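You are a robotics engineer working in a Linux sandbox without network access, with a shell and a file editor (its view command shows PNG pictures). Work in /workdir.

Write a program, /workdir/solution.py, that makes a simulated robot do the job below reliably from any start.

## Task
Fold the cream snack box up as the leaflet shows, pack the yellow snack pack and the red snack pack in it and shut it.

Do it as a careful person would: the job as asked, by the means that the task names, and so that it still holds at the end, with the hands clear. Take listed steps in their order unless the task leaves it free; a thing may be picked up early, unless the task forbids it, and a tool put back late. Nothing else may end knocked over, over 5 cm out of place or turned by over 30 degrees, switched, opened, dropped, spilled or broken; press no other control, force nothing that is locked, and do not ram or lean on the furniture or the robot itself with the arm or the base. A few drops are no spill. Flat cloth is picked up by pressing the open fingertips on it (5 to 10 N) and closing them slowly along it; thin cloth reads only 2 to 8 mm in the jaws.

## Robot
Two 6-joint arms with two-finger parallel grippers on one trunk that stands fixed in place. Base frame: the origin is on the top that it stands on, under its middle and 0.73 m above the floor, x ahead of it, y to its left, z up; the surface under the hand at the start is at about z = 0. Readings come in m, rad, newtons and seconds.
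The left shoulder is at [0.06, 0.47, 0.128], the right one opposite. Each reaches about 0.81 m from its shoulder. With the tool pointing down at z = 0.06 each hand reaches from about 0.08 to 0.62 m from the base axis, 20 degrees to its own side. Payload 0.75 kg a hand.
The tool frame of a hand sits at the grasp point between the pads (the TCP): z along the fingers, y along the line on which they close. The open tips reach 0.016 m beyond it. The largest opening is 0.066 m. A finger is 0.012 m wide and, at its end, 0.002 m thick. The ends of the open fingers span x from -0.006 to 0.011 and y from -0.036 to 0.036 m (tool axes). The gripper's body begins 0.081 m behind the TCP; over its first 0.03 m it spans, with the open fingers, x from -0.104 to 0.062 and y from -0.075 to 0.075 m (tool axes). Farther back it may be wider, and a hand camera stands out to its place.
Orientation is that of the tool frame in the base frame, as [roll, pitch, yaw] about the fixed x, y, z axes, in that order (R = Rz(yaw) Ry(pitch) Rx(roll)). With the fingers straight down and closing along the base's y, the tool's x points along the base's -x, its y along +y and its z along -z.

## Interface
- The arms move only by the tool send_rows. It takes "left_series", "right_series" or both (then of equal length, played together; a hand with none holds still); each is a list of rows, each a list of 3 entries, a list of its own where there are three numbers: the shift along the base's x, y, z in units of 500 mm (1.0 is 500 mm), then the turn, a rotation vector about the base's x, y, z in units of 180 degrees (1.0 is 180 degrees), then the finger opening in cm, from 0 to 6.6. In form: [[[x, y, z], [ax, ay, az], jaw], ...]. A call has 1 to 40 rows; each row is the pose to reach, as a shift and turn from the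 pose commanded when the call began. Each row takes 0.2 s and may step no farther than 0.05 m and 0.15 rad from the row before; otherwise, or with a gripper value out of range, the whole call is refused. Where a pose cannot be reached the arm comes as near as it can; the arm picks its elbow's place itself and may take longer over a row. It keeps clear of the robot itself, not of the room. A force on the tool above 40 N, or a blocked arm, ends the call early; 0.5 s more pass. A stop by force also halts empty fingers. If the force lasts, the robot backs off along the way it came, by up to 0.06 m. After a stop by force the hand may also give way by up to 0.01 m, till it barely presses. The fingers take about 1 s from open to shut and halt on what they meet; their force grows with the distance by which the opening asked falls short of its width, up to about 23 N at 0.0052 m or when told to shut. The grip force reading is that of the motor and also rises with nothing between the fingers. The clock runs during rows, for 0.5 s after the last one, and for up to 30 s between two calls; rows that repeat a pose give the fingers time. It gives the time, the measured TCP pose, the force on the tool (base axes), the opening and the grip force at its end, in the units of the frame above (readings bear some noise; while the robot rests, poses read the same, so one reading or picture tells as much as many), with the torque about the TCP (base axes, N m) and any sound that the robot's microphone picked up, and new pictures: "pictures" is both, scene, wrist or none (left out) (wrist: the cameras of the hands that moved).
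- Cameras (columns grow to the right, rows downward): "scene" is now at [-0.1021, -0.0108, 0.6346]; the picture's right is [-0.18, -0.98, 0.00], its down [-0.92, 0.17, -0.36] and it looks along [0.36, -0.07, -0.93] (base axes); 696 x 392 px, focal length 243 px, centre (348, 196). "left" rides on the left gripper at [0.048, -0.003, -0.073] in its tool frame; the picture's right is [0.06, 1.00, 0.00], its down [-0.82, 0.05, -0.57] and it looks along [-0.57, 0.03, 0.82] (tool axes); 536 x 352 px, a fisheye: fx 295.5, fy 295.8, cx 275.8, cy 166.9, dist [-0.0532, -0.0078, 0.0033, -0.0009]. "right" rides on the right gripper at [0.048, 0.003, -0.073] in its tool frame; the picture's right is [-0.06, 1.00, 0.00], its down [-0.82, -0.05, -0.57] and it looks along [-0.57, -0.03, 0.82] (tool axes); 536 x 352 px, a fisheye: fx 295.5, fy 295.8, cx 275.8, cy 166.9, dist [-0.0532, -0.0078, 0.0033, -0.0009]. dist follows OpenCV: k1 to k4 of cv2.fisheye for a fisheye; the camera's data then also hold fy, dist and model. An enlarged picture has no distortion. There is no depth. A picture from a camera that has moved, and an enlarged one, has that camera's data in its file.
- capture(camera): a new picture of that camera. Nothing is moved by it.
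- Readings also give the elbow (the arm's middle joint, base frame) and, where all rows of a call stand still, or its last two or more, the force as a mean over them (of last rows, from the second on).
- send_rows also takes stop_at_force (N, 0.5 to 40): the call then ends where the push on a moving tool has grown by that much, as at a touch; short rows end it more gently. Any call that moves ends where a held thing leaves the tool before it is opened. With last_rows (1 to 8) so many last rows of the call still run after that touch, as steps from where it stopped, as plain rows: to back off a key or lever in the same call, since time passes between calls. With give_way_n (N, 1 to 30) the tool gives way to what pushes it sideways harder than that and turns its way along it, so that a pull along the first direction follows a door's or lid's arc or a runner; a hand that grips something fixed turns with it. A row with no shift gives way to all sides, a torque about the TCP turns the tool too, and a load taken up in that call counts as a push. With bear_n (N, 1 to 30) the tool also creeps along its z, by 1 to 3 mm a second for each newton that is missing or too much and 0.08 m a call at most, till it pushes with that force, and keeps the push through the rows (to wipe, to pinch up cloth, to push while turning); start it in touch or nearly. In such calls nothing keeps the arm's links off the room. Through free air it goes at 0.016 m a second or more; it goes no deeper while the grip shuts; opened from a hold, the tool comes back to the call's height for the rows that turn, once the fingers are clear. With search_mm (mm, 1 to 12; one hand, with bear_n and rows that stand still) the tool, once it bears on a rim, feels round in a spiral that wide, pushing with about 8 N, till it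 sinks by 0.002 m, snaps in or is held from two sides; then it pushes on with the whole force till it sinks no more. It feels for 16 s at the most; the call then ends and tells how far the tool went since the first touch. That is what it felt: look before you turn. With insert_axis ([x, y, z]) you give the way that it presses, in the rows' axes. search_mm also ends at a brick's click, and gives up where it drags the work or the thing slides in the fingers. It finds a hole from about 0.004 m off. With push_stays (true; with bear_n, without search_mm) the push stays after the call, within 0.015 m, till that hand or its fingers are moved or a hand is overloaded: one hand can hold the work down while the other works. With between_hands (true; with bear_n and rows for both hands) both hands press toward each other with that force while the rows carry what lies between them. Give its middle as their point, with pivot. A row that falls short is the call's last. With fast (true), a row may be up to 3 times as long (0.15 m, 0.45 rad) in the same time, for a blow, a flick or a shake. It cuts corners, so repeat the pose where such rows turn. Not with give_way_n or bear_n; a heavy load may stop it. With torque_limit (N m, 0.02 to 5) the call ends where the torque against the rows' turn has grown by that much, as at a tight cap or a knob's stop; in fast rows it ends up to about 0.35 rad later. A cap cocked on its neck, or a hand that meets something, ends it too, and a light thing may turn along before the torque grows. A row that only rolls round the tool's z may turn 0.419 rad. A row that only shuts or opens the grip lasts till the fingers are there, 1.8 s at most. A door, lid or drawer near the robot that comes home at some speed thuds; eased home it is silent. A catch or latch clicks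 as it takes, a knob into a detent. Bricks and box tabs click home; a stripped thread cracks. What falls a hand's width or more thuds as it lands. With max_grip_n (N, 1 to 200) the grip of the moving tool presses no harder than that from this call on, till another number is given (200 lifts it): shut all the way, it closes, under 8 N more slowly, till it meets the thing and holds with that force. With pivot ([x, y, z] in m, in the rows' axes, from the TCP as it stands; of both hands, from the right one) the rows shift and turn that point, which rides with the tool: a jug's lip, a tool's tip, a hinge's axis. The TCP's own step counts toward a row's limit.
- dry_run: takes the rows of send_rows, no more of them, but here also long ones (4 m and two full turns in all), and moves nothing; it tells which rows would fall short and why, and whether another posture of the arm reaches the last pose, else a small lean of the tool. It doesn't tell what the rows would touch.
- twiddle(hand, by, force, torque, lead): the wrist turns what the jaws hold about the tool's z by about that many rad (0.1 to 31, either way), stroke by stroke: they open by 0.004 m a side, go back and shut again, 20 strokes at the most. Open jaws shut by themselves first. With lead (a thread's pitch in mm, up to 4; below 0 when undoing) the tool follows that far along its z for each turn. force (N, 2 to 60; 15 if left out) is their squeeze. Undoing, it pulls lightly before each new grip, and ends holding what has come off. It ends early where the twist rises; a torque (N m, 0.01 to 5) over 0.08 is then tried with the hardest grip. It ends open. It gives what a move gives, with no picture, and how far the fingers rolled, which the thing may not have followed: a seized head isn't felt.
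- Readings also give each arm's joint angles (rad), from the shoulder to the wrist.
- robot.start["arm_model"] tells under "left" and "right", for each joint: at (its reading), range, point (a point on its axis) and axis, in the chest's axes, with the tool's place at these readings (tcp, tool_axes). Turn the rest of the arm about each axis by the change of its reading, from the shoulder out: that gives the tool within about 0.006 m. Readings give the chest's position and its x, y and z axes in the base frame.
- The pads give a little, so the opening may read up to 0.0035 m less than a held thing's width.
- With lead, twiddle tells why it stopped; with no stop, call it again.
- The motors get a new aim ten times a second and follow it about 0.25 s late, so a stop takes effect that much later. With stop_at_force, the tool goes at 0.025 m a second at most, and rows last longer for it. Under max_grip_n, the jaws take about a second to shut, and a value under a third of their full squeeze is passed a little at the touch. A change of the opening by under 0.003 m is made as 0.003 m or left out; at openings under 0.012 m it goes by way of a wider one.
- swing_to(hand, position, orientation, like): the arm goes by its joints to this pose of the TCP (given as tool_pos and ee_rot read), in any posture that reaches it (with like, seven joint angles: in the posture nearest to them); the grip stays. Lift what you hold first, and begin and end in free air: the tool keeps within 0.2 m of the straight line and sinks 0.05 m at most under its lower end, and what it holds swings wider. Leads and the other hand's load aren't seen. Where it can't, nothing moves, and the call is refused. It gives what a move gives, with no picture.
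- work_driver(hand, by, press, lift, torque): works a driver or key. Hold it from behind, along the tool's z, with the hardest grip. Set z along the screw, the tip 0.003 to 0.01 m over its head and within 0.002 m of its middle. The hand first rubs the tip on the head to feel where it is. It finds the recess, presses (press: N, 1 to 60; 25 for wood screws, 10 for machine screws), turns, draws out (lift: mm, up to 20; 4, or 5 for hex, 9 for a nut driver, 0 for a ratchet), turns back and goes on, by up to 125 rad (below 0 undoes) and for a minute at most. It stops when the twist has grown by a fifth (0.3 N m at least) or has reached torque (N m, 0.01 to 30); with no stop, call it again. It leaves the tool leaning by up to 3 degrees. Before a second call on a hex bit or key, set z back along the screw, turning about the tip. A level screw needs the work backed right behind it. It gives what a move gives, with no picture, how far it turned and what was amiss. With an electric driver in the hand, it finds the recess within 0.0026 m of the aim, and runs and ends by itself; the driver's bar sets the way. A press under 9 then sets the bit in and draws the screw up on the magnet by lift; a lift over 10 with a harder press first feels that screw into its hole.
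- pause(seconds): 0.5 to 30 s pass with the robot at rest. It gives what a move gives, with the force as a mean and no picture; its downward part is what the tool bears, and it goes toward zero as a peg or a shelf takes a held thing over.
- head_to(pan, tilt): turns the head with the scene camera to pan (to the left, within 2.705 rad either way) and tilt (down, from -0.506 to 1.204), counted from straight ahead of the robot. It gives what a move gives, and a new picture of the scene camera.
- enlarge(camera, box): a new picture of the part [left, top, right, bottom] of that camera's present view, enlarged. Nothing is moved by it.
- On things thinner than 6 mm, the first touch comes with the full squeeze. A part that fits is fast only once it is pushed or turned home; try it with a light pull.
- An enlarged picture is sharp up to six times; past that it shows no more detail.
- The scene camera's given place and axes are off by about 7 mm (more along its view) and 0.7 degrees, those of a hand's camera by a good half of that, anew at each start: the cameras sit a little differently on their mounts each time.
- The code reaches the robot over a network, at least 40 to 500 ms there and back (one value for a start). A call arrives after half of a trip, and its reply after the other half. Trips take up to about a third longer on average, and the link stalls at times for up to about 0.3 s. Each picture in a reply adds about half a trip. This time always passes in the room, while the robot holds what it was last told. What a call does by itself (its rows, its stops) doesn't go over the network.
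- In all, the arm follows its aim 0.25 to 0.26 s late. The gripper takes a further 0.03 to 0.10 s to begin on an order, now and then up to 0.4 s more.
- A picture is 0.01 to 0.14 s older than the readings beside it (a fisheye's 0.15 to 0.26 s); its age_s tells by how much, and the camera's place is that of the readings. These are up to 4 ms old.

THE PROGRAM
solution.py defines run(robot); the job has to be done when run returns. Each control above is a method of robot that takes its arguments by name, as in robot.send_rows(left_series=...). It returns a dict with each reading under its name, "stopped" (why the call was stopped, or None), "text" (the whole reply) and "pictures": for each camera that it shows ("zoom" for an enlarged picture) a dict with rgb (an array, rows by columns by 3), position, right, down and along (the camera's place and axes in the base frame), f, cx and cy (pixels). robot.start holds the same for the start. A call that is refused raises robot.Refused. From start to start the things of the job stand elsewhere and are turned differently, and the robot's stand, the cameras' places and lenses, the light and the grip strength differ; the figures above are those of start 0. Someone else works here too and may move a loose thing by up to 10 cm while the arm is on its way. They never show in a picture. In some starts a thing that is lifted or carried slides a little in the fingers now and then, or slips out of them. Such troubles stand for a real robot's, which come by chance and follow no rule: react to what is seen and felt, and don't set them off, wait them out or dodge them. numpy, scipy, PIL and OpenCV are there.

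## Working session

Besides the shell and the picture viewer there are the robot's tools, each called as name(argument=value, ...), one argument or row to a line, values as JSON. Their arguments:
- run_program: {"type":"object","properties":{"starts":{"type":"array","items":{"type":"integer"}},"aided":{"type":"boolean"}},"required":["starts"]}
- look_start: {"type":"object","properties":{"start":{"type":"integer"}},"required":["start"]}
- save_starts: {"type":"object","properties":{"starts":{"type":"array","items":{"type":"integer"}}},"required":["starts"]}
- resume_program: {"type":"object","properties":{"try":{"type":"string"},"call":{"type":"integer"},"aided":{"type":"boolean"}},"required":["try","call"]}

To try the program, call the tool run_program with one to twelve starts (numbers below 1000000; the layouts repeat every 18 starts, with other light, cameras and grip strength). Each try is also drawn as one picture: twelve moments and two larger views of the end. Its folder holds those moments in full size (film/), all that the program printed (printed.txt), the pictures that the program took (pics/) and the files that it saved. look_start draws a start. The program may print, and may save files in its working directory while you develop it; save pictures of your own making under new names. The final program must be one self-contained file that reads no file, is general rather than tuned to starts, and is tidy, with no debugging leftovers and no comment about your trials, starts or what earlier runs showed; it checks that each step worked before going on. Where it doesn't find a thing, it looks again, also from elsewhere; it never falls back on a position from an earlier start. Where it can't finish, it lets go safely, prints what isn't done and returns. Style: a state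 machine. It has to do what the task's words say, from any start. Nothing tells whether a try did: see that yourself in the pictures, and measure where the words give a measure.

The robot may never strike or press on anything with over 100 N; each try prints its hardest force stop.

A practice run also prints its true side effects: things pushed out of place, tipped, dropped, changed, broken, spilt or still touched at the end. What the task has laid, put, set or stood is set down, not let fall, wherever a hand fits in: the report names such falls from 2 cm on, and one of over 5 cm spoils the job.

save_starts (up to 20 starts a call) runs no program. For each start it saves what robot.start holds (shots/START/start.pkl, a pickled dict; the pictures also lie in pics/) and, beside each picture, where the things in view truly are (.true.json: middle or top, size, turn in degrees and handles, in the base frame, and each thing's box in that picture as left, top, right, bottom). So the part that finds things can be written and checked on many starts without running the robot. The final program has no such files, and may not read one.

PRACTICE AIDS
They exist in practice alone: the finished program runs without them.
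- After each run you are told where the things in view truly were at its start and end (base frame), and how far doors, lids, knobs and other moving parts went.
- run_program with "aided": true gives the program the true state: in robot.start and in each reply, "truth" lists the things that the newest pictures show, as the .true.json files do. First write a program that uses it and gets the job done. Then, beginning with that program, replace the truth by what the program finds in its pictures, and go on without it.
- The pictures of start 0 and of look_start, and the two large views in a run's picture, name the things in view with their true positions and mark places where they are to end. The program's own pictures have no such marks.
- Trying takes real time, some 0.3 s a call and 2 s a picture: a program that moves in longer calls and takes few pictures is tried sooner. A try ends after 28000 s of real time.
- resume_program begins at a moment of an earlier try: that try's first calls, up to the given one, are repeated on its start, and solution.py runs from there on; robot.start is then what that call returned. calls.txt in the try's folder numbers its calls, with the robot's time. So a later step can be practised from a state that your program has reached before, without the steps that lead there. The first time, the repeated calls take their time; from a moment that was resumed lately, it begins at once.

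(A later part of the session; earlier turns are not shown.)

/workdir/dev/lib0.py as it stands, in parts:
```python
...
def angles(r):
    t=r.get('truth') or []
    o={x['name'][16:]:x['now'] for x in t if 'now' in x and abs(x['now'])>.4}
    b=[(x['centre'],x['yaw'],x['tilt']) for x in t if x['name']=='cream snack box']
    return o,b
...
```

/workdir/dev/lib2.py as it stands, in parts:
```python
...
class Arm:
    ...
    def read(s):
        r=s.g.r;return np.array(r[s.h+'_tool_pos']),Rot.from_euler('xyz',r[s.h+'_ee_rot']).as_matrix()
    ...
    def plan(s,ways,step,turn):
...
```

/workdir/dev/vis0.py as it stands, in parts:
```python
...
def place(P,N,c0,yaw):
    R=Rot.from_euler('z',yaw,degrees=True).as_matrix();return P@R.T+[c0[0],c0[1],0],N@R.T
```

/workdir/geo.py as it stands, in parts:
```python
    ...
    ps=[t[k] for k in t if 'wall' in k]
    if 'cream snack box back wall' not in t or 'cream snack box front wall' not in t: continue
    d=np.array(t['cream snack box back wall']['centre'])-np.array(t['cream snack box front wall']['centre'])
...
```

```bash
cd /workdir
mkdir -p src; cat > src/a_geom.py <<'E'
"""Fold the cream snack box, pack the two snack packs in it and shut it.

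One hand holds the box down while the other bends each crease past its place, so that it
springs back to it. The head camera tells where the box is and how far each panel stands.
Lengths are in metres and angles in degrees, but for joints and poses (radians).
"""
import itertools

import cv2
import numpy as np
from scipy.optimize import least_squares
from scipy.spatial.transform import Rotation

MM = 0.001
X, Y, Z = np.eye(3)


class Retry(Exception):
    """A step went otherwise than planned: let go, look again and start it anew."""


class GiveUp(Exception):
    """The job cannot be finished."""


# ---------------------------------------------------------------- geometry

def unit(v):
    v = np.asarray(v, float)
    return v / np.linalg.norm(v, axis=-1, keepdims=True)


def turn(axis, degrees):
    return Rotation.from_rotvec(unit(axis) * np.radians(degrees)).as_matrix()


def about(i, angle):
    """Rotation matrices about base axis i for an array of angles (rad)."""
    angle = np.asarray(angle, float)
    R = np.zeros(angle.shape + (3, 3))
    j, k = (i + 1) % 3, (i + 2) % 3
    R[..., i, i] = 1
    R[..., j, j] = R[..., k, k] = np.cos(angle)
    R[..., k, j] = np.sin(angle)
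    R[..., j, k] = -np.sin(angle)
    return R


def frame(z, y):
    z = unit(z)
    y = unit(y - z * (y @ z))
    return np.column_stack([np.cross(y, z), y, z])


def rotvec(R):
    return Rotation.from_matrix(R).as_rotvec()


def matrix(v):
    return Rotation.from_rotvec(v).as_matrix()


def wrap(angle):
    return (angle + np.pi) % (2 * np.pi) - np.pi


# ---------------------------------------------------------------- the box
# Card coordinates (mm) of the flat blank: x across, y towards the lid, z = 0 on the table.
# Each panel: parent, a point of its crease, its outward direction, its outline.

def half(points):
    return points + [(-x, y) for x, y in points[::-1]]


PANELS = {
    'floor': (None, (0, 0), (0, 1), half([(94, -86.6), (94, 86.6)])),
    'front wall': ('floor', (0, -86.6), (0, -1), half([(94, -86.6), (95.4, -91.6), (95.4, -137.6)])),
    'wall top': ('front wall', (0, -137.6), (0, -1), half([(91.1, -137.6), (91.1, -144.4)])),
    'inner wall': ('wall top', (0, -144.4), (0, -1), half(
        [(91.1, -144.4), (88.2, -191.8), (70.5, -191.8), (68.5, -194.8), (35.5, -194.8), (33.5, -191.8)])),
    'back wall': ('floor', (0, 86.6), (0, 1), half([(94, 86.6), (94, 137.6)])),
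    'lid': ('back wall', (0, 137.6), (0, 1), half([(89.5, 137.6), (89.5, 300.8)])),
    'lid flap': ('lid', (0, 300.8), (0, 1), half([(84.5, 300.8), (73, 343.3)])),
}
SIDES = {'left': -1, 'right': 1}
for _name, _s in SIDES.items():
    PANELS[f'{_name} side'] = ('floor', (94 * _s, 0), (_s, 0),
                               [(94 * _s, -83.3), (145 * _s, -83.3), (145 * _s, 83.3), (94 * _s, 83.3)])
    for _end, _e in (('front', -1), ('back', 1)):
        PANELS[f'{_name} {_end} ear'] = (f'{_name} side', (120 * _s, 83.3 * _e), (0, _e), [
            (x * _s, y * _e) for x, y in ((97, 83.3), (97, 141.7), (133, 141.7), (143, 122), (143, 83.3))])
    PANELS[f'{_name} lid wing'] = ('lid', (89.5 * _s, 219), (_s, 0), [(x * _s, y) for x, y in (
        (89.5, 144), (98, 145.5), (106, 150.5), (115, 159.5), (124, 173), (132.4, 191), (132.4, 278), (89.5, 294))])
CARD = 3 * MM


class Panel:
    """A panel in space. Its axes: along the crease, away from it, and out of its inner face."""

    def __init__(self, name, R, t):
        _, point, outward, outline = PANELS[name]
        point, outward = np.r_[point, 1.5] * MM, np.r_[outward, 0.]
        axes = np.column_stack([np.cross(outward, Z), outward, Z])
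        self.origin, self.axes = R @ point + t, R @ axes
        self.along, self.out, self.inner = self.axes.T
        self.outline = (np.array(outline) * MM - point[:2]) @ axes[:2, :2]
        self.low, self.high = self.outline.min(0), self.outline.max(0)

    def at(self, along, out, inner=0.):
        return self.origin + self.axes @ [along, out, inner]


class Box:
    """The box's place on the table and the angle of each crease."""

    def __init__(self, x, y, yaw, angles=None):
        self.centre, self.yaw, self.R = np.array([x, y, 0.]), yaw, about(2, yaw)
        self.angles = {name: 0. for name in PANELS} | (angles or {})
        self._moves = {'floor': (self.R, self.centre)}

    def bent(self, angles):
        return Box(*self.centre[:2], self.yaw, self.angles | angles)

    def placed(self, x, y, yaw):
        return Box(x, y, yaw, self.angles)

    def at(self, x, y, z=0.):
        """The point with these coordinates (mm) over the floor."""
        return self.centre + self.R @ [x, y, z] * MM

    def move(self, name):
        """Rotation and shift that take the panel from the flat blank to its place."""
        if name not in self._moves:
            parent, point, outward, _ = PANELS[name]
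            R, t = self.move(parent)
            point = np.r_[point, 1.5] * MM
            Q = about(0, np.radians(self.angles[name]) * outward[1]) if outward[1] \
                else about(1, -np.radians(self.angles[name]) * outward[0])
            self._moves[name] = R @ Q, t + R @ (point - Q @ point)
        return self._moves[name]

    def __getitem__(self, name):
        return Panel(name, *self.move(name))

    def solids(self, names=PANELS):
        panels = [self[name] for name in names]
        return [(p.at(*(p.low + p.high) / 2), p.axes, np.r_[p.high - p.low, CARD] / 2) for p in panels]

    def corners(self, names=PANELS):
        panels = [self[name] for name in names]
        return np.vstack([p.origin + p.outline @ p.axes[:, :2].T for p in panels])


# ---------------------------------------------------------------- arm kinematics
# The pose of a hand is that of the point between its fingertips.

SHOULDER = {'left': np.array([.06, .47, .128]), 'right': np.array([.06, -.47, .128])}
UPPER_ARM, FOREARM, HAND, TIP = np.array([.05955, 0, .3]), .3, .216, .016


def links(side, q):
    """Elbow, wrist, fingertip point and tool axes for joint angles q (..., 6)."""
    R = about(2, q[..., 0]) @ about(1, q[..., 1])
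    elbow = SHOULDER[side] + R @ UPPER_ARM
    R = R @ about(1, q[..., 2])
    wrist = elbow + R[..., 2] * FOREARM
    R = R @ about(2, q[..., 3]) @ about(1, q[..., 4]) @ about(2, q[..., 5])
    return elbow, wrist, wrist + R[..., 2] * HAND, R


def solve(side, p, R):
    """Joint angles, elbow up, for these poses; out of reach, the arm comes out straight."""
    w = p - R[..., 2] * HAND - SHOULDER[side]
    length, bend = np.linalg.norm(UPPER_ARM), np.arctan2(UPPER_ARM[0], UPPER_ARM[2])
    e = np.arccos(np.clip(((w * w).sum(-1) - length ** 2 - FOREARM ** 2) / (2 * length * FOREARM), -1, 1))
    waist = np.arctan2(w[..., 1], w[..., 0])
    shoulder = (np.arctan2(np.hypot(w[..., 0], w[..., 1]), w[..., 2]) - bend
                - np.arctan2(FOREARM * np.sin(e), length + FOREARM * np.cos(e)))
    M = np.swapaxes(about(2, waist) @ about(1, shoulder + e + bend), -1, -2) @ R
    return np.stack([waist, shoulder, e + bend, np.arctan2(M[..., 1, 2], M[..., 0, 2]),
                     np.arccos(np.clip(M[..., 2, 2], -1, 1)), np.arctan2(M[..., 2, 1], -M[..., 2, 0])], -1)


def jacobian(side, q):
    *_, p, R = links(side, q + np.vstack([np.zeros(6), np.eye(6) * 1e-5]))
    return np.vstack([(p[1:] - p[0]).T, rotvec(R[1:] @ R[0].T).T]) / 1e-5
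E
cat > src/b_rig.py <<'E'


# ---------------------------------------------------------------- moving the arms

JOINT_STIFFNESS = np.array([110, 265, 227, 75, 120, 30.])
OPEN = .066


class Way:
    """A pose of a hand, its opening, and the force that it is to push with there."""

    def __init__(self, p=None, R=None, width=None, force=None):
        self.p, self.R, self.width, self.force = p, R, width, force


class Arm:
    """One arm, driven in true coordinates: offsets, sag, friction and spring are fed forward."""

    def __init__(self, rig, side):
        self.rig, self.side = rig, side
        self.offset, self.shift = np.zeros(6), np.zeros(3)
        self.width = self.opening()
        self.forget()

    def reading(self):
        r = self.rig.reply
        R = Rotation.from_euler('xyz', r[self.side + '_ee_rot']).as_matrix()
        return np.array(r[self.side + '_tool_pos']), R

    def joints(self):
        p, R = self.reading()
        return solve(self.side, p + R[:, 2] * TIP, R)

    def pose_at(self, q):
        *_, p, R = links(self.side, q + self.offset)
        return p + self.shift, R

    def joints_for(self, p, R):
        return solve(self.side, p - self.shift, R) - self.offset

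    def pose(self):
        return self.pose_at(self.joints())

    def opening(self):
        return self.rig.reply[self.side + '_grip_width']

    def felt(self):
        return np.array(self.rig.reply[self.side + '_ft_force'])

    def forget(self):
        """Take the measured pose for the commanded one, as the robot does after a stop."""
        self.sent = self.reading()
        self.p, self.R = self.pose()
        self.force, self.bias, self.heading = np.zeros(3), np.zeros(6), np.zeros(6)

    def command(self, q, force):
        elbow, wrist, tip, _ = links(self.side, q)
        elbow, wrist, tip = (np.array([elbow, wrist, tip]) - SHOULDER[self.side]) @ [np.cos(q[0]), np.sin(q[0]), 0]
        sag = np.radians([0, 2.55 * wrist, .25 + 1.15 * (tip - elbow), 0, 1.2 * (tip - wrist), 0])
        friction = np.radians([.2, max(.2, 1.55 * wrist - .05), .46, .19, .17, .32])
        spring = jacobian(self.side, q)[:3].T @ force / JOINT_STIFFNESS
        *_, p, R = links(self.side, q - sag + friction * self.heading + spring + self.bias)
        return p - R[:, 2] * TIP, R

    def rows(self, ways, step):
        rows, last = [], self.joints_for(self.p, self.R)
        for way in ways:
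            p, R, width, force = (old if new is None else new for old, new in zip(
                (self.p, self.R, self.width, self.force), (way.p, way.R, way.width, way.force)))
            rotation = rotvec(R @ self.R.T)
            n = 1 if step is None else int(max(np.linalg.norm(p - self.p) / step, np.linalg.norm(rotation) / .1,
                                               np.linalg.norm(force - self.force) / 8) - 1e-6) + 1
            for t in np.arange(1, n + 1) / n:
                q = self.joints_for(self.p + (p - self.p) * t, matrix(rotation * t) @ self.R)
                self.heading = np.clip(self.heading + (q - last) / np.radians(.15), -1, 1)
                rows.append((*self.command(q, self.force + (force - self.force) * t),
                             self.width + (width - self.width) * t if width else 0.))
                last = q
            self.p, self.R, self.width, self.force = p, R, width, force
        return rows

    def move(self, ways, **options):
        return self.rig.move({self: ways}, **options)

    def go(self, p=None, R=None, width=None, force=None, **options):
        return self.move([Way(p, R, width, force)], **options)

    def settle(self, tolerance=1.5 * MM, tries=3):
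        """Take out what the joints still lack of the commanded pose."""
        for _ in range(tries):
            if np.linalg.norm(self.pose()[0] - self.p) < tolerance:
                break
            error = self.joints_for(self.p, self.R) - self.joints()
            off = np.abs(error) > np.radians(.08)
            self.bias = np.clip(self.bias + .7 * error * off, -.05, .05)
            self.heading = np.where(off, np.sign(error), self.heading)
            self.go()


class Rig:
    """The robot: both arms and the latest readings."""

    def __init__(self, robot):
        self.robot, self.reply, self.clicks = robot, robot.start, 0
        self.left, self.right = self.arms = Arm(self, 'left'), Arm(self, 'right')

    def other(self, arm):
        return self.right if arm is self.left else self.left

    def call(self, name, **arguments):
        reply = getattr(self.robot, name)(**arguments)
        if 'left_tool_pos' in reply:
            self.reply = reply
        self.clicks += 'click' in reply['text']
        return reply

    def move(self, ways, step=.02, **options):
        """Play ways of one arm or both; with step None, row for row as they are given."""
        planned = {arm: arm.rows(path, step) for arm, path in ways.items()}
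        last = {arm: arm.sent for arm in ways}
        rows = {arm: [] for arm in ways}
        for i in range(max(map(len, planned.values()))):
            goal = {arm: path[min(i, len(path) - 1)] for arm, path in planned.items()}
            change = {arm: (goal[arm][0] - last[arm][0], rotvec(goal[arm][1] @ last[arm][1].T)) for arm in ways}
            n = int(max(max(np.linalg.norm(s) / .048, np.linalg.norm(r) / .145) for s, r in change.values())) + 1
            for arm, (shift, rotation) in change.items():
                rows[arm] += [(last[arm][0] + shift * t, matrix(rotation * t) @ last[arm][1], goal[arm][2])
                              for t in np.arange(1, n + 1) / n]
            last = goal
        for i in range(0, max(map(len, rows.values())), 20):
            series = {arm.side + '_series': [
                [((p - arm.sent[0]) / .5).tolist(), (rotvec(R @ arm.sent[1].T) / np.pi).tolist(),
                 float(np.clip(width * 100, 0, 6.6))] for p, R, width in path[i:i + 20]] for arm, path in rows.items()}
            reply = self.call('send_rows', **series, **options)
            for arm, path in rows.items():
                arm.sent = path[i:i + 20][-1][:2]
            if reply['stopped'] or 'out of reach' in reply['text']:
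                for arm in ways:
                    arm.forget()
                raise Retry(reply['stopped'] or 'a pose was out of reach')
        return reply
E
cat > src/c_plan.py <<'E'


# ---------------------------------------------------------------- keeping clear
# Arms are rows of spheres; everything else is a solid: (centre, axes, half sizes).

FINGER = np.array([(5, 15, 9), (9, 32, 14), (14, 52, 19), (16, 75, 22)]) * MM
BODY = np.array([(0, y, -104, 22) for y in (-56, -28, 0, 28, 56)] + [
    (46, 0, -92, 22), (35, 0, -122, 20), (-82, 0, -138, 30), (-45, 0, -130, 25),
    (0, 0, -135, 36), (0, 0, -172, 36), (0, 0, -210, 38)]) * MM
FOREARM_AT, UPPER_AT = np.linspace(.13, 1, 7)[:, None], np.array([[.5], [.75]])
RADII = np.r_[np.repeat(FINGER[:, 2], 2), BODY[:, 3], [.035] * len(FOREARM_AT), [.05] * len(UPPER_AT)]
FINGER_ENDS, HAND_SPHERES = 6, 2 * len(FINGER) + len(BODY)


def spheres(side, q, width):
    elbow, wrist, tip, R = links(side, q)
    local = np.vstack([[(0, s * (width / 2 + y), -d) for y, d, _ in FINGER for s in (1, -1)], BODY[:, :3]])
    elbow, wrist = elbow[..., None, :], wrist[..., None, :]
    return np.concatenate([tip[..., None, :] + local @ np.swapaxes(R, -1, -2), wrist + (elbow - wrist) * FOREARM_AT,
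                           SHOULDER[side] + (elbow - SHOULDER[side]) * UPPER_AT], -2)


def distance(points, solids):
    """From each point to the nearest solid; below zero inside it."""
    nearest = np.full(points.shape[:-1], np.inf)
    for centre, axes, size in solids:
        d = np.abs((points - centre) @ axes) - size
        nearest = np.minimum(nearest, np.linalg.norm(np.maximum(d, 0), axis=-1) + np.minimum(d.max(-1), 0))
    return nearest


def post(x, y, radius, top):
    """An upright octagonal post, as two slabs that cross and two more between them."""
    return [(np.array([x, y, top / 2 - .05]), about(2, k * np.pi / 4), np.array([radius, radius * .414, top / 2 + .05]))
            for k in range(4)]


def robot_solids():
    solids = post(0, 0, .053, .06) + [(Z * .1, np.eye(3), np.array([.03, .03, .1])),
                                      (np.array([-.05, 0, .37]), turn(Y, -11.5), np.array([.016, .016, .26]))]
    for x, y, _ in SHOULDER.values():
        solids += post(x, y, .102, .025) + [(np.array([x, y, .06]), np.eye(3), np.array([.062, .062, .1])),
                                            (np.array([x - .14, y, .02]), np.eye(3), np.array([.07, .055, .06]))]
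    return solids


ROBOT = robot_solids()


def room(points, solids, skip=0):
    """The least gap between the spheres of an arm, but for the first few, and the solids."""
    return (distance(points[..., skip:, :], solids) - RADII[skip:]).min(-1)


def fixed_room(points, solids):
    """The least gap to the table, the robot's own body and the things that are to stay put."""
    table = (points[..., FINGER_ENDS:, 2] - RADII[FINGER_ENDS:]).min(-1)
    body = (distance(points[..., :-len(UPPER_AT), :], ROBOT) - RADII[:-len(UPPER_AT)]).min(-1)
    return np.minimum.reduce([table + 10 * MM, body, room(points, solids)])


def between(a, b):
    """The least gap between two arms."""
    d = np.linalg.norm(a[..., :, None, :] - b[..., None, :, :], axis=-1) - RADII[:, None] - RADII
    return d.min((-1, -2))


def strain(q):
    """How awkward a posture is: 0 at ease, 1 and more near a limit or with the arm straight."""
    over = np.stack([(q[..., 1] - .95) / .2, (.85 - q[..., 2]) / .4, (q[..., 2] - 2.5) / .4, (np.abs(q[..., 3]) - 1.3) / .9,
                     (.6 - q[..., 4]) / .35, (q[..., 4] - 1.9) / .22, (np.abs(q[..., 5]) - 2.2) / .65], -1)
    return np.maximum(over, 0).max(-1)


def crowding(gap, ample=.025):
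    """The cost of a gap: nothing where it is ample, 1 at a fifth of that, and steeply more below."""
    return (np.maximum(ample - gap, 0) / (.8 * ample)) ** 3


class Choice:
    """The ways in which one arm could pass some points with a fixed tool orientation, and their costs.

    `keys` are (point, box) pairs: the box as it then stands. Fingers may touch the `touched` panels.
    """

    def __init__(self, arm, keys, tools, width, solids, touched, cost=0., keep=25):
        tools = np.array(tools)
        points = np.array([np.broadcast_to(p, (len(tools), 3)) for p, _ in keys])
        q = solve(arm.side, np.concatenate([points, points[:1] + HOVER * Z]), tools)
        cost = cost + 2 * strain(q).max(0) ** 3
        fit = np.flatnonzero(cost < max(3, np.sort(cost)[:keep][-1] + 1e-9))
        at = spheres(arm.side, q[:, fit], width)
        cost = cost[fit] + crowding(fixed_room(at, solids).min(0))
        rest = [name for name in PANELS if name not in touched]
        cost += crowding(np.min([np.minimum(room(s[:, :HAND_SPHERES + 2], box.solids(rest)[:0]) if False else
                                            room(s, box.solids(rest)) + 5 * MM, room(s, box.solids(touched), FINGER_ENDS + 2))
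                                 for s, (_, box) in zip(at, keys)], 0), .015)
        best = np.argsort(cost)[:keep]
        self.arm, self.cost, self.index, self.tools, self.spheres = arm, cost[best], fit[best], tools[fit[best]], at[:, best]


HOVER = .07


def pair(first, second, together=False):
    """The cheapest (cost, i, j) of two arms' choices; `together` if they pass their keys in step."""
    a, b = first.spheres[:, :, None, :HAND_SPHERES + 2], second.spheres[:, None, :, :HAND_SPHERES + 2]
    r = RADII[:HAND_SPHERES + 2]
    gap = np.min([(np.linalg.norm(s[..., None, :] - t[..., None, :, :], axis=-1) - r[:, None] - r).min((-1, -2))
                  for s, t in (zip(a, b) if together else itertools.product(a, b[:1]))], 0)
    cost = first.cost[:, None] + second.cost + crowding(gap, .035)
    i, j = np.unravel_index(np.argmin(cost), cost.shape)
    return cost[i, j], i, j


def leaning(arm, p, tilts=(0, 15, 30, 42, 52), rolls=(-120, -80, -40, 0, 40, 80, 120)):
    """Orientations of a hand that is used as a plain poker, and their tilts."""
    home = unit((SHOULDER[arm.side] - p) * [1, 1, 0])
    down = frame(-Z, np.cross(home, Z))
    ways = [(tilt, azimuth, roll) for tilt in tilts for azimuth in (range(-120, 180, 30) if tilt else [0]) for roll in rolls]
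    tools = [turn(np.cross(Z, turn(Z, azimuth) @ home), tilt) @ turn(Z, roll) @ down for tilt, azimuth, roll in ways]
    return np.array(tools), np.array(ways, float)


def astride(outward, alongs, leans):
    """Orientations with the jaws across a crease: tilted along it, and leaning outward from it."""
    ways = list(itertools.product((1, -1), alongs, leans))
    crease = np.cross(outward, Z)
    tools = [turn(crease, -lean) @ turn(outward, along) @ frame(-Z, outward * flip) for flip, along, lean in ways]
    return np.array(tools), np.array(ways, float)
E
python3 - <<'E'
s=open('/workdir/src/c_plan.py').read()
s=s.replace("""np.minimum(room(s[:, :HAND_SPHERES + 2], box.solids(rest)[:0]) if False else
                                            room(s, box.solids(rest)) + 5 * MM, room(s, box.solids(touched), FINGER_ENDS + 2))""","""np.minimum(room(s, box.solids(rest)) + 5 * MM, room(s, box.solids(touched), FINGER_ENDS + 2))""")
open('/workdir/src/c_plan.py','w').write(s)
E
cat > mk.sh <<'E'
#!/bin/bash
cd /workdir; cat src/[a-y]_*.py dev/hook.py dev/$1.py > solution.py
E
chmod +x mk.sh; python3 - <<'E'
exec(open('/workdir/src/a_geom.py').read())
import os;os.chdir('/tmp');ns={};exec(open('/workdir/dev/lib0.py').read(),ns)
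for h in SHOULDER:
    p=np.array([.2,0,.05]);R=turn([1,.3,0],20)@frame(-Z,np.cross(unit((SHOULDER[h]-p)*[1,1,0]),Z))
    q=solve(h,p,R);print(q,ns['ik'](h,p-R[:,2]*.016,R),links(h,q)[2],R[:,0])
b=Box(0,0,0,{n:90 for n in PANELS})
for n in PANELS: print(n,(b.corners([n]).min(0)*1e3).round(1),(b.corners([n]).max(0)*1e3).round(1))
E
```

```text
[-1.281   0.8553  0.8053 -0.0006  1.8301  0.0002] [ 1.281   0.8553  0.8053  0.0006  1.8301 -0.0002] [0.2  0.   0.05] [-0.2681  0.9006  0.342 ]
[ 1.187   0.3634  1.6715  0.2883  0.8509 -0.2573] [ 1.187   0.3634  1.6715  0.2883  0.8509 -0.2573] [ 0.2  -0.    0.05] [-0.3    -0.9101 -0.2859]
floor [-94.  -86.6   1.5] [94.  86.6  1.5]
front wall [-95.4 -86.6   1.5] [ 95.4 -86.6  52.5]
wall top [-91.1 -86.6  52.5] [ 91.1 -79.8  52.5]
inner wall [-91.1 -79.8   2.1] [ 91.1 -79.8  52.5]
back wall [-94.   86.6   1.5] [94.  86.6 52.5]
lid [-89.5 -76.6  52.5] [89.5 86.6 52.5]
lid flap [-84.5 -76.6  10. ] [ 84.5 -76.6  52.5]
left side [-94.  -83.3   1.5] [-94.   83.3  52.5]
left front ear [-94.  -83.3   4.5] [-35.6 -83.3  50.5]
left back ear [-94.   83.3   4.5] [-35.6  83.3  50.5]
left lid wing [-89.5 -69.8   9.6] [-89.5  80.2  52.5]
right side [ 94.  -83.3   1.5] [94.  83.3 52.5]
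right front ear [ 35.6 -83.3   4.5] [ 94.  -83.3  50.5]
right back ear [35.6 83.3  4.5] [94.  83.3 50.5]
right lid wing [ 89.5 -69.8   9.6] [89.5 80.2 52.5]
```

```bash
cd /workdir; cat > src/f_hands.py <<'E'


# ---------------------------------------------------------------- what the hands do

CONE = np.array([(x * .36, y * .445, -1) for x in (1, -1) for y in (1, -1)])
PARKED = np.array([0, -.1, 1.4, 0, 1.8, 0])
HOLD_FORCE = 17


def fingers(width):
    """Points on the four outer edges of the fingers, in tool axes."""
    ends = np.sign(CONE) * [6 * MM, width / 2 + 2 * MM, 0]
    return ends + CONE * np.arange(0, 70, 2)[:, None, None] * MM


def behind_edge(panel, along, R, width, outward, depth, tabs=0.):
    """Where the hand is when a finger, `depth` past the free edge, bears on the panel from outside."""
    edges = CONE @ R.T
    slope = -(edges @ outward) / edges[:, 2]
    i = np.argmax(slope - .02 * (fingers(width)[0] @ R[2]) / MM)
    flank = unit(Z - outward * slope[i])
    down = flank if flank @ panel.inner > 0 else panel.out
    corner = R @ fingers(width)[0, i]
    return panel.at(along, panel.high[1] - tabs, -CARD / 2) - down * depth - corner


def behind_face(panel, along, out, R, width=0.):
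    """Where the hand is when its tip is over this point of the outer face and a finger bears on it."""
    tip = panel.at(along, out)
    local = (tip + fingers(width).reshape(-1, 3) @ R.T - panel.origin) @ panel.axes
    over = np.all((local[:, :2] > panel.low) & (local[:, :2] < panel.high), 1)
    return tip - panel.inner * (local[over, 2].max() + CARD / 2)


def sole(R):
    """How far the lowest corner of the shut fingertips lies under their middle."""
    return -(fingers(0)[0] @ R[2]).min()


class Hands:
    """Moves that the steps are made of. `box` and `solids` are kept up by looking."""

    def __init__(self, rig):
        self.rig, self.box, self.solids = rig, None, []

    def gap(self, arm, q, width):
        other = self.rig.other(arm)
        at = spheres(arm.side, q, width)
        solids = self.solids + (self.box.solids() if self.box else [])
        return np.minimum(fixed_room(at, solids), between(at, spheres(other.side, other.joints(), other.width)))

    def travel(self, arm, goal, width):
        """Take an arm through free air to these joint angles, by the clearest of a few routes."""
        start = arm.joints_for(arm.p, arm.R)

        def raised(q, by):
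            return q - np.array([0, 1, -.3, 0, -.3, 0]) * by

        def path(route):
            return np.vstack([np.linspace(a, b, int(np.abs(b - a).max() / .075) + 2)[1:] for a, b in zip(route, route[1:])])

        def cost(route):
            q = path(route)
            return crowding(self.gap(arm, q, max(width, arm.width)), .05).mean() * len(q) + .01 * len(q)

        routes = [[start, goal]]
        for a, b in itertools.product((0, .25, .5), repeat=2):
            routes.append([start, raised(start, a), raised(goal, b), goal])
        routes += [[start, raised(start, a), np.r_[q0, PARKED[1:]], raised(goal, b), goal]
                   for a, b, q0 in itertools.product((0, .25), (0, .25), (start[0], goal[0]))]
        arm.bias = np.zeros(6)
        arm.move([Way(*arm.pose_at(q), width, np.zeros(3)) for q in path(min(routes, key=cost))], step=None)

    def hover(self, arm, p, R, width=0., height=HOVER):
        self.travel(arm, arm.joints_for(p + Z * height, R), width)

    def park(self, arm):
        """Put an arm out of the head camera's way, and tell the robot anew where it is to be."""
        if np.abs(arm.joints_for(arm.p, arm.R) - PARKED).max() > .01:
            self.travel(arm, PARKED, arm.width)
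            p, R = arm.sent
            self.rig.call('swing_to', hand=arm.side, position=p.tolist(),
                          orientation=Rotation.from_matrix(R).as_euler('xyz').tolist())

    def press(self, arm, p, force):
        """Set the shut fingertips down on the surface point p; tell how much higher they read than it."""
        p = p + Z * sole(arm.R)
        arm.move([Way(p + Z * 8 * MM), Way(p + Z * 3 * MM), Way(p, force=-Z * force)])
        for _ in range(4):
            if arm.felt()[2] > .6 * force:
                return arm.pose()[0][2] - p[2]
            arm.go(arm.p - Z * 2.5 * MM)
        raise Retry('the fingertips met nothing')

    def lift_off(self, arm, height=HOVER):
        p = arm.pose()[0]
        arm.bias = np.zeros(6)
        arm.move([Way(p + Z * 3 * MM, force=np.zeros(3)), Way(p + Z * height)])

    def cast(self, strokes, touched, spots):
        """Choose who pushes, how and where, and who holds the floor down at which spot.

        A stroke is (label, keys, tools for an arm, width); a spot is (x, y, cost).
        """
        best = (np.inf,)
        states = [box for _, box in strokes[0][1]]
        for pusher in self.rig.arms:
            pushes = [(label, Choice(pusher, keys, tools, width, self.solids, touched, cost))
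                      for label, keys, family, width in strokes for tools, cost in [family(pusher)]]
            pushes = [(label, push) for label, push in pushes if push.cost[0] < min(best[0], 50)]
            for x, y, extra in spots if pushes else []:
                p, holder = self.box.at(x, y, 3), self.rig.other(pusher)
                tools, ways = leaning(holder, p)
                hold = Choice(holder, [(p, box) for box in states], tools, 0., self.solids, ['floor'],
                              extra + .15 * (ways[:, 0] / 45) ** 2 + .03 * np.abs(ways[:, 2]) / 90)
                for label, push in pushes:
                    cost, i, j = pair(push, hold)
                    if cost < best[0]:
                        best = cost, label, pusher, push.tools[i], holder, p, hold.tools[j]
        return best

    def take_up(self, plan, start, width=0.):
        """Bring both hands over their places and hold the floor down."""
        _, _, pusher, R, holder, spot, holding = plan
        self.hover(holder, spot, holding)
        self.hover(pusher, start, R, width)
        self.confirm()
        self.press(holder, spot, HOLD_FORCE)

    def leave(self, plan):
        for arm in plan[2], plan[4]:
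            self.lift_off(arm)
        for arm in plan[2], plan[4]:
            self.park(arm)
E
cat > src/g_fold.py <<'E'


# ---------------------------------------------------------------- folding

def grid(xs, ys, best, weight=.1):
    return [(x, y, weight * np.hypot(x - best[0], y - best[1]) / 50) for x in xs for y in ys]


def across(outward, leans, best, weight=.15):
    """A family of orientations with the jaws across a crease, cheapest at the best lean."""
    tools, ways = astride(outward, (-44, -32, -18, 0, 18, 32, 44), leans)
    return lambda arm: (tools, .2 * (ways[:, 1] / 45) ** 2 + weight * np.abs(ways[:, 2] - best) / 15)


class Folder(Hands):

    def plan_lift(self, shares, angle, alongs, spots):
        """Plan to raise a flat row of panels by its free edge; `shares` tells how the creases part the bend."""
        last = list(shares)[-1]
        states = [self.box.bent({name: share * t for name, share in shares.items()}) for t in (0, angle / 2, angle)]
        outward = states[0][last].out
        strokes = [(along, [(box[last].at(along, box[last].high[1]) + outward * gap, box)
                            for box, gap in zip(states, (.01, .003, .003))], across(outward, (6, 14), 10), 0.)
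                   for along in alongs]
        return self.cast(strokes, self.family(list(shares)[0]), spots)

    @staticmethod
    def family(name):
        return [name] + [n for child in PANELS if PANELS[child][0] == name for n in Folder.family(child)]

    def lift(self, plan, shares, angle, push, tabs=0.):
        """Push a fingertip against the edge of flat card and raise it by friction."""
        _, along, pusher, R, holder, *_ = plan
        last = list(shares)[-1]

        def bent(t):
            return self.box.bent({name: share * t for name, share in shares.items()})[last]

        outward = bent(0).out
        edge = behind_edge(bent(0), along, R, 0., outward, 0., tabs)
        start = (edge + outward * 9 * MM) * [1, 1, 0]
        self.take_up(plan, start)
        rise = Z * self.press(pusher, start, 6)
        edge = edge * [1, 1, 0] + Z * sole(R)
        self.rig.move({pusher: [Way(edge + outward * 5 * MM + rise, force=-outward * push / 3 - Z * 4),
                                Way(edge + rise, force=-outward * push * .8 - Z * 3),
                                Way(edge + rise, force=-outward * push - Z * 2)],
                       holder: [Way(force=holder.force + outward * push * t) for t in (.1, .3, .45)]}, step=None)
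        self.note('pushed', pusher)
        first = behind_edge(bent(0), along, R, 0., outward, 0., tabs)
        for part in np.array_split(np.linspace(0, 1, 15)[1:] ** 1.3, 3):
            pusher.move([Way(behind_edge(bent(t * angle), along, R, 0., outward, 0., tabs) + edge - first + rise,
                             force=-outward * push * (1 - .5 * t)) for t in part], step=None)
            self.note('lift', pusher)
        here = pusher.pose()[0]
        self.rig.move({pusher: [Way(here, force=np.zeros(3)), Way(edge + outward * 12 * MM + Z * (here[2] - edge[2]) * .6)],
                       holder: [Way(force=-Z * HOLD_FORCE)]}, step=.01)
        self.leave(plan)

    def plan_side(self, name, angle=135):
        now, sign = self.box.angles[name], SIDES[name.split()[0]]
        outward = self.box.R @ X * sign
        states = [self.box.bent({name: t}) for t in (now, (now + angle) / 2, angle)]
        strokes = [(along, [(box[name].at(along, .04, -.005) + outward * gap, box) for box, gap in zip(states, (.025, 0, 0))],
                    across(outward, (5, 20, 35), 25), 0.) for along in (-45, 0, 45) * np.array(MM)]
        return self.cast(strokes, self.family(name), grid([-sign * x for x in (-15, 15, 45)], (-50, 0, 50), (0, 0)))

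    def fold_side(self, plan, name, angle):
        """Hook a finger under a side that stands a little and lay it over inward."""
        _, along, pusher, R, holder, *_ = plan
        now, outward = self.box.angles[name], self.box.R @ X * SIDES[name.split()[0]]

        def way(t, force):
            panel = self.box.bent({name: t})[name]
            p = behind_edge(panel, along, R, 0., outward, 14 * MM)
            p[2] = max(p[2], sole(R) + 2 * MM)
            return Way(p, force=(panel.inner - panel.out * np.interp(t, (30, 90), (.7, 0))) * force)

        start = way(now, 0).p + outward * 14 * MM
        self.take_up(plan, start)
        pusher.go(start)
        pusher.settle(3 * MM)
        for part in np.array_split(np.arange(now, angle + 1, 5), 3):
            pusher.move([way(t, np.interp(t - now, (0, 20, 100), (0, 4, 8))) for t in part], step=None)
            self.note('fold', pusher)
        self.rig.call('pause', seconds=10)
        self.note('held', pusher)
        pusher.move([way(t, np.interp(t, (75, angle), (0, 5))) for t in np.linspace(angle, 55, 10)], step=None)
        self.leave(plan)

    def plan_ear(self, name, angle=150):
        now = self.box.angles[name]
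        side, end, _ = name.split()
        states = [self.box.bent({name: t}) for t in np.linspace(now, angle, 4)]
        keys = [(box[name].at(0, .042, -gap), box) for box, gap in zip(states, (.028, .014, .014, .014))]

        def family(arm):
            tools, ways = leaning(arm, keys[0][0], (0, 12, 24, 36))
            return tools, .3 * (ways[:, 0] / 30) ** 2 + .03 * np.abs(ways[:, 2]) / 90

        y = 1 if end == 'front' else -1
        spots = grid([-SIDES[side] * x for x in (-20, 15, 50)], [y * v for v in (-40, 5, 50)], (0, 0), .05)
        return self.cast([(None, keys, family, 0.)], [name, f'{side} side'], spots)

    def fold_ear(self, plan, name, angle):
        """Carry an ear round its upright crease with the shut fingers."""
        _, _, pusher, R, *_ = plan
        now, side = self.box.angles[name], name.split()[0] + ' side'

        def way(t, force):
            panel = self.box.bent({name: t})[name]
            up = np.sign(panel.along[2])
            slant = R[:, 2] @ panel.out / -R[2, 2]
            p = behind_face(panel, -up * 6 * MM, np.clip(.04 + .014 * slant, .03, .05), R)
            return Way(p, force=panel.inner * force)

        start = way(now, 0).p - self.box[name].inner * 12 * MM
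        self.take_up(plan, start)
        pusher.go(start)
        for part in np.array_split(np.arange(now, angle + 1, 7.5), 3):
            pusher.move([way(t, np.interp(t - now, (0, 20, 150), (0, 1.5, 4))) for t in part], step=None)
            self.note('ear', pusher)
        pusher.settle(2.5 * MM, 2)
        self.note('held', pusher)
        pusher.move([way(t, 0) for t in np.linspace(angle, 60, 10)], step=None)
        self.leave(plan)

    def plan_drag(self, goal):
        """Plan to slide the box with a fingertip on each of two panels that lie flat."""
        states = [self.box, self.between(goal, .5), goal]
        flat = {name for name in PANELS if self.box.corners([name])[:, 2].max() < 6 * MM}
        spots = [(x, y) for name, ys in (('inner wall', [-168]), ('floor', [-45, 45]), ('lid', [170, 230]))
                 if name in flat for y in ys for x in (-50, 50)]
        choices = {}
        for arm, spot in itertools.product(self.rig.arms, spots):
            tools, ways = leaning(arm, self.box.at(*spot), rolls=(-80, -40, 0, 40, 80))
            choices[arm, spot] = Choice(arm, [(box.at(*spot, 3), box) for box in states], tools, 0., self.solids, list(flat),
                                        .15 * (ways[:, 0] / 45) ** 2 + .03 * np.abs(ways[:, 2]) / 90, keep=10)
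        best = (np.inf,)
        for a, b in itertools.permutations(spots, 2):
            left, right = choices[self.rig.left, a], choices[self.rig.right, b]
            cost, i, j = pair(left, right, together=True)
            cost += .1 * (150 / np.hypot(*np.subtract(a, b))) ** 2
            if cost < best[0]:
                best = cost, {self.rig.left: (a, left.tools[i]), self.rig.right: (b, right.tools[j])}
        return best

    def between(self, goal, t):
        centre = self.box.centre + (goal.centre - self.box.centre) * t
        return self.box.placed(*centre[:2], self.box.yaw + wrap(goal.yaw - self.box.yaw) * t)

    def drag(self, goal):
        _, grips = self.plan_drag(goal)
        for arm, (spot, R) in grips.items():
            self.hover(arm, self.box.at(*spot, 3), R)
        self.confirm()
        for arm, (spot, R) in grips.items():
            self.press(arm, self.box.at(*spot, 3), 7)
        ways = {}
        n = int(max(np.linalg.norm(goal.at(*spot) - self.box.at(*spot)) for spot, _ in grips.values()) / .008) + 2
        for arm, (spot, _) in grips.items():
            shifts = [self.between(goal, t).at(*spot) - self.box.at(*spot) for t in np.linspace(0, 1, n + 1)]
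            ways[arm] = [Way(arm.p + b, force=arm.force + unit(b - a + Z * 1e-9) * 4) for a, b in zip(shifts, shifts[1:])]
        self.rig.move(ways, step=None)
        self.box = goal
        self.rig.move({arm: [Way(arm.pose()[0], force=-Z * 5), Way(force=np.zeros(3)), Way(arm.pose()[0] + Z * HOVER)]
                       for arm in grips})
        for arm in grips:
            self.park(arm)
E
cat > dev/hook.py <<'E'


# ---- dev hook (truth)
import time as _t
np.set_printoptions(precision=1,suppress=True,linewidth=200)
LOG=open('log.txt','w')
def log(*a): print(*a,file=LOG,flush=True)
SG={'left':np.array([-1,1,1,-1,1,-1]),'right':np.ones(6)}
OFF={'left':np.radians([.62,.48,.05,-3.68,.9,.85]),'right':np.radians([-.7,-.12,.18,1.72,-3.01,-1.4])}
BASE={'left':np.array([-.2,-5.6,-2.3])/1000,'right':np.array([-10.6,.8,.5])/1000}
SHORT={'left side':'LS','right side':'RS','left front ear':'LF','right front ear':'RF','left back ear':'LB','right back ear':'RB','front wall':'F','wall top':'T','inner wall':'I','back wall':'B','lid':'L','lid flap':'P','left lid wing':'LW','right lid wing':'RW'}
def tent(c,yaw):
    R=about(2,yaw);c=np.array([c[0],c[1],.1325])
    return [(c+R@Y*s*.0483,R@turn(X,s*20),np.array([.21,.003,.141])) for s in (1,-1)]
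class Dev(Folder):
    n=0;T={};A={}
    def start(s,resumed=False):
        call=s.rig.call
        def counted(name,**k):
            s.n+=1;r=call(name,**k)
            if r.get('stopped'): log('!!',s.n,r['stopped'])
            for l in r['text'].split('\n'):
                if 'click' in l or 'out of reach' in l or 'thud' in l or 'short' in l: log('TEXT',s.n,l[:200])
            return r
        s.rig.call=counted
        for a in s.rig.arms: a.offset=OFF[a.side]*SG[a.side];a.shift=BASE[a.side];a.forget()
        s.truth(s.rig.robot.start)
        if not resumed: s.truth(s.rig.call('head_to',pan=0,tilt=1.2))
        s.look()
        for a in s.rig.arms: s.park(a)
        s.look()
    def truth(s,r):
        seen={}
        for x in r.get('truth',[]):
            s.T[x['name']]=x
            if 'now' in x: s.A[x['name'][16:]]=seen[x['name'][16:]]=x['now']
        b=s.T.get('cream snack box')
        return ' '.join('%s%.0f'%(SHORT[k],seen[k]) for k in SHORT if abs(seen.get(k,0))>.9)+(' @%d,%d,%d %d/%d'%(*np.array(b['centre'])*1000,b['yaw'],b['tilt']) if b else '')
    def look(s):
        t=s.truth(s.rig.call('capture',camera='scene'));b=s.T['cream snack box']
        s.box=Box(*b['centre'][:2],np.radians(b['yaw']),dict(s.A));log(s.n,'LOOK',t)
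        l=s.T.get('box leaflet');s.solids=tent(l['centre'],np.radians(l['yaw'])) if l else []
        for k in('small board','red snack pack','yellow snack pack'):
            if k in s.T: t=s.T[k];s.solids.append((np.array(t['centre']),about(2,np.radians(t['yaw'])),np.array(t['size'])/2))
    def confirm(s): pass
    def zoom(s,p=None,half=110):
        c=s.rig.call('capture',camera='scene')['pictures']['scene'] if not hasattr(s,'cam') else s.cam;s.cam=c
        d=(s.box.centre if p is None else p)-c['position'];u=np.array([c['cx'],c['cy']])+c['f']*np.array([d@c['right'],d@c['down']])/(d@c['along'])
        h=np.array([half,half*.563]);u=np.clip(u,h,[696,392]-h)
        return s.truth(s.rig.call('enlarge',camera='scene',box=[int(v) for v in (*(u-h),*(u+h))]))
    def note(s,tag,a):
        p=a.pose()[0];R=s.box.R.T
        log(s.n,tag,a.side[0],R@(p-s.box.centre)*1e3,'e',R@(p-a.p)*1e3,'F',R@-a.felt(),'w%.0f'%(a.opening()*1e3),s.zoom())
    def tell(s,plan):
        c,label,p,R,h,spot,Rh=plan;B=s.box.R.T
        log('PLAN %.2f'%c,label,p.side,'z',(B@R[:,2]).round(2)*10,'x',(B@R[:,0]).round(2)*10,'hold',B@(spot-s.box.centre)*1e3,'z',(B@Rh[:,2]).round(2)*10);return plan
E
cat > dev/e18.py <<'E'
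def run(robot):
    f=Dev(Rig(robot));f.start()
    f.drag(f.box.placed(.19,-.15,np.pi));f.look()
    for name,s in (('left side',-1),('right side',1)):
        sh={name:1}
        t=_t.time();plan=f.tell(f.plan_lift(sh,55,(-.045,0,.045),grid([s*x for x in (-15,15,45)],(-50,0,50),(s*30,0))));log(_t.time()-t)
        f.lift(plan,sh,55,14);f.look()
        if f.box.angles[name]<12: return
        f.fold_side(f.tell(f.plan_side(name)),name,140);f.look()
E
./mk.sh e18
```

```text
(no output)
```

run_program(
  starts=[6],
  aided=true,
)

```text
start 6: the program ran to its end; ended at 79 s after 43 calls; force stops 0; side effects: none; picture: runs/032_start6/film.png
truly, at the start (base frame, m): cream snack box middle [0.135, -0.14, 0.002], turned -180.0 degrees; yellow snack pack middle [0.164, 0.227, 0.02], turned -94.0 degrees; cream snack box inside top [0.135, -0.142, 0.003], turned -180.0 degrees; red snack pack middle [0.16, 0.133, 0.02], turned -90.0 degrees; box leaflet middle [0.461, -0.215, 0.133], turned -86.0 degrees; cream snack box left side middle [0.255, -0.139, 0.002], turned to 0.0 degrees (shut 90.0, open 0.0); cream snack box left back ear middle [0.255, -0.251, 0.002], turned to 0.0 degrees (shut 90.0, open 0.0); cream snack box left front ear middle [0.254, -0.027, 0.002], turned to -0.0 degrees (shut 90.0, open 0.0); small board middle [0.162, 0.18, 0.005], turned -92.0 degrees; cream snack box back wall middle [0.135, -0.252, 0.002], turned to -0.0 degrees (shut 90.0, open 0.0); cream snack box front wall middle [0.135, -0.028, 0.002], turned to -0.0 degrees (shut 90.0, open 0.0); cream snack box inner wall middle [0.134, 0.03, 0.002], turned to -0.0 degrees (shut 90.0, open 0.0); cream snack box left lid wing middle [0.245, -0.362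, 0.002], turned to 0.0 degrees (shut 90.0, open 0.0); cream snack box wall top middle [0.135, 0.001, 0.002], turned to -0.0 degrees (shut 90.0, open 0.0); cream snack box lid middle [0.136, -0.359, 0.002], turned to 0.0 degrees (shut 90.0, open 0.0); cream snack box right side middle [0.015, -0.14, 0.002], turned to 0.0 degrees (shut 90.0, open 0.0)
truly, at the end (base frame, m): cream snack box middle [0.174, -0.143, 0.002], turned 177.0 degrees; yellow snack pack middle [0.164, 0.227, 0.02], turned -94.0 degrees; cream snack box inside top [0.174, -0.145, 0.003], turned 177.0 degrees; red snack pack middle [0.16, 0.133, 0.02], turned -90.0 degrees; cream snack box left lid wing middle [0.271, -0.371, 0.002], turned to 0.1 degrees (shut 90.0, open 0.0); box leaflet middle [0.475, -0.215, 0.133], turned -88.0 degrees; cream snack box lid flap middle [0.157, -0.464, 0.002], turned to 0.1 degrees (shut 90.0, open 0.0); cream snack box left back ear middle [0.288, -0.261, 0.002], turned to 0.0 degrees (shut 90.0, open 0.0); cream snack box lid middle [0.162, -0.362, 0.002], turned to 0.0 degrees (shut 90.0, open 0.0); cream snack box back wall middle [0.168, -0.255, 0.002], turned to -0.0 degrees (shut 90.0, open 0.0)
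truly, parts that move: cream snack box left side turns from 90 (shut) to 0 (open) degrees: 0 at the start, 0 to 0 on the way, 0 at the end; cream snack box left back ear turns from 90 (shut) to 0 (open) degrees: 0 at the start, 0 to 0 on the way, 0 at the end; cream snack box left front ear turns from 90 (shut) to 0 (open) degrees: -0 at the start, -0 to -0 on the way, 0 at the end; cream snack box back wall turns from 90 (shut) to 0 (open) degrees: -0 at the start, -0 to -0 on the way, -0 at the end; cream snack box front wall turns from 90 (shut) to 0 (open) degrees: -0 at the start, -0 to 0.1 on the way, 0.1 at the end; cream snack box inner wall turns from 90 (shut) to 0 (open) degrees: -0 at the start, -0 to 0.1 on the way, 0.1 at the end; cream snack box left lid wing turns from 90 (shut) to 0 (open) degrees: 0 at the start, 0 to 0.1 on the way, 0.1 at the end; cream snack box wall top turns from 90 (shut) to 0 (open) degrees: -0 at the start, -0.1 to -0 on the way, -0.1 at the end
```

```bash
cd /workdir; cat > lg.sh <<'E'
#!/bin/bash
cd /workdir; R=${R:-$(ls -d runs/* | sort -V | tail -1)}; sed -E 's/ +/ /g; s/\[ /[/g; s/ \]/]/g' $R/log.txt | cut -c1-${W:-200} | tail -${N:-70}; tail -${P:-6} $R/printed.txt | cut -c1-200
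E
./lg.sh
```

```text
2 LOOK @135,-140,2 -180/0
7 LOOK @135,-140,2 -180/0
18 LOOK @175,-144,2 177/0
PLAN 8.26 -0.045 right z [1. 3.1 -9.5] x [-0.3 9.5 3.1] hold [-15. -0. 3.] z [-3.5 3.5 -8.7]
3.1979198455810547
25 pushed r [-145.5 -40.1 -0.1] e [1.7 -0.8 -0.3] F [14.1 5.4 1.] w0 @174,-145,2 177/0
28 lift r [-121.9 -51.5 13.2] e [24. -12.2 0.2] F [0. 3.1 1.3] w0 @174,-145,2 177/0
30 lift r [-118.3 -47. 28.3] e [20.2 -7.7 -1.9] F [1.7 2.9 1.1] w0 @174,-145,2 177/0
32 lift r [-113.3 -44. 42.2] e [13.4 -4.7 -0.5] F [3.6 3.7 1.1] w0 @174,-145,2 177/0
43 LOOK @174,-143,2 177/0
```

```bash
cd /workdir; python3 - <<'E'
import re
s=open('src/f_hands.py').read()
a=s.index('CONE = ');b=s.index('class Hands:')
s=s[:a]+'''PARKED = np.array([0, -.1, 1.4, 0, 1.8, 0])
HOLD_FORCE = 17


def finger(R, width=0., side=None):
    """The four corners of a fingertip from the hand's point, and the edges that rise from them.

    Shut, both fingers count as one; of open ones, that on the given side.
    """
    faces = ((-2 * MM, -.445), (2 * MM, .445))
    if width:
        faces = np.sign(R[:, 1] @ side) * np.array([(width / 2 - .75 * MM, .0875), (width / 2 + 1.25 * MM, .445)])
    corners = np.array([(x * 6 * MM, y, 0) for x in (1, -1) for y, _ in faces])
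    edges = np.array([(x * .36, slope, -1) for x in (1, -1) for _, slope in faces])
    return corners @ R.T, edges @ R.T


def behind_edge(panel, along, tip, outward, depth, short=0.):
    """Where the hand is when its finger, `depth` past the free edge, bears on the panel from outside."""
    corners, edges = tip
    slope = -(edges @ outward) / edges[:, 2]
    i = np.argmax(slope - .02 * corners[:, 2] / MM)
    flank = unit(Z - outward * slope[i])
    down = flank if flank @ panel.inner > 0 else panel.out
    return panel.at(along, panel.high[1] - short, -CARD / 2) - down * depth - corners[i]


def behind_face(panel, along, out, tip):
    """Where the hand is when its fingertip is over this point of the outer face and bears on it."""
    corners, edges = tip
    p = panel.at(along, out) - corners.mean(0)
    local = ((p + corners + edges * np.arange(0, 70, 2)[:, None, None] * MM).reshape(-1, 3) - panel.origin) @ panel.axes
    over = np.all((local[:, :2] > panel.low) & (local[:, :2] < panel.high), 1)
    return p - panel.inner * (local[over, 2].max() + CARD / 2)


def sole(tip):
    """How far the lowest corner of a fingertip lies under the hand's point."""
    return -tip[0][:, 2].min()


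'''+s[b:]
s=s.replace('''    def press(self, arm, p, force):
        """Set the shut fingertips down on the surface point p; tell how much higher they read than it."""
        p = p + Z * sole(arm.R)
''','''    def press(self, arm, p, force, tip=None):
        """Set a fingertip down with the hand over the surface point p; tell how much too high it reads."""
        p = p + Z * sole(tip or finger(arm.R))
''')
open('src/f_hands.py','w').write(s)
s=open('src/g_fold.py').read()
s=s.replace("""[(box[last].at(along, box[last].high[1]) + outward * gap, box)
                            for box, gap in zip(states, (.01, .003, .003))], across(outward, (6, 14), 10), 0.)""","""[(box[last].at(along, box[last].high[1], .004) + outward * (gap - HOOK / 2), box)
                            for box, gap in zip(states, (.008, 0, 0))], across(outward, (8, 14), 8), HOOK)""")
s=s.replace("def grid(","HOOK = .05\n\n\ndef grid(")
s=s.replace("""        edge = behind_edge(bent(0), along, R, 0., outward, 0., tabs)
        start = (edge + outward * 9 * MM) * [1, 1, 0]
        self.take_up(plan, start)
        rise = Z * self.press(pusher, start, 6)
        edge = edge * [1, 1, 0] + Z * sole(R)
""","""        tip = finger(R, HOOK, outward)
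        first = behind_edge(bent(0), along, tip, outward, 0., tabs)
        start = (first + outward * 9 * MM) * [1, 1, 0]
        self.take_up(plan, start, HOOK)
        rise = Z * self.press(pusher, start, 6, tip)
        edge = first * [1, 1, 0] + Z * sole(tip)
""").replace("""        first = behind_edge(bent(0), along, R, 0., outward, 0., tabs)
""","").replace("behind_edge(bent(t * angle), along, R, 0., outward, 0., tabs)","behind_edge(bent(t * angle), along, tip, outward, 0., tabs)")
s=s.replace("""box[name].at(along, .04, -.005) + outward * gap, box) for box, gap in zip(states, (.025, 0, 0))],
                    across(outward, (5, 20, 35), 25), 0.)""","""box[name].at(along, .04) + outward * (gap - HOOK / 2), box) for box, gap in zip(states, (.018, .006, 0))],
                    across(outward, (-4, 6, 18), 12), HOOK)""")
s=s.replace("""            p = behind_edge(panel, along, R, 0., outward, 14 * MM)
            p[2] = max(p[2], sole(R) + 2 * MM)""","""            p = behind_edge(panel, along, tip, outward, 14 * MM)
            p[2] = max(p[2], sole(tip) + 2 * MM)""").replace("""
        def way(t, force):
            panel = self.box.bent({name: t})[name]
            p = behind_edge""","""        tip = finger(R, HOOK, outward)

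        def way(t, force):
            panel = self.box.bent({name: t})[name]
            p = behind_edge""").replace("""        start = way(now, 0).p + outward * 14 * MM
        self.take_up(plan, start)""","""        start = way(now, 0).p + outward * 12 * MM
        self.take_up(plan, start, HOOK)""").replace(".03, .05), R)",".03, .05), finger(R))")
open('src/g_fold.py','w').write(s)
E
sed -i 's/placed(.19,-.15,np.pi)/placed(.18,-.16,np.pi)/' dev/e18.py; ./mk.sh e18
```

```text
(no output)
```

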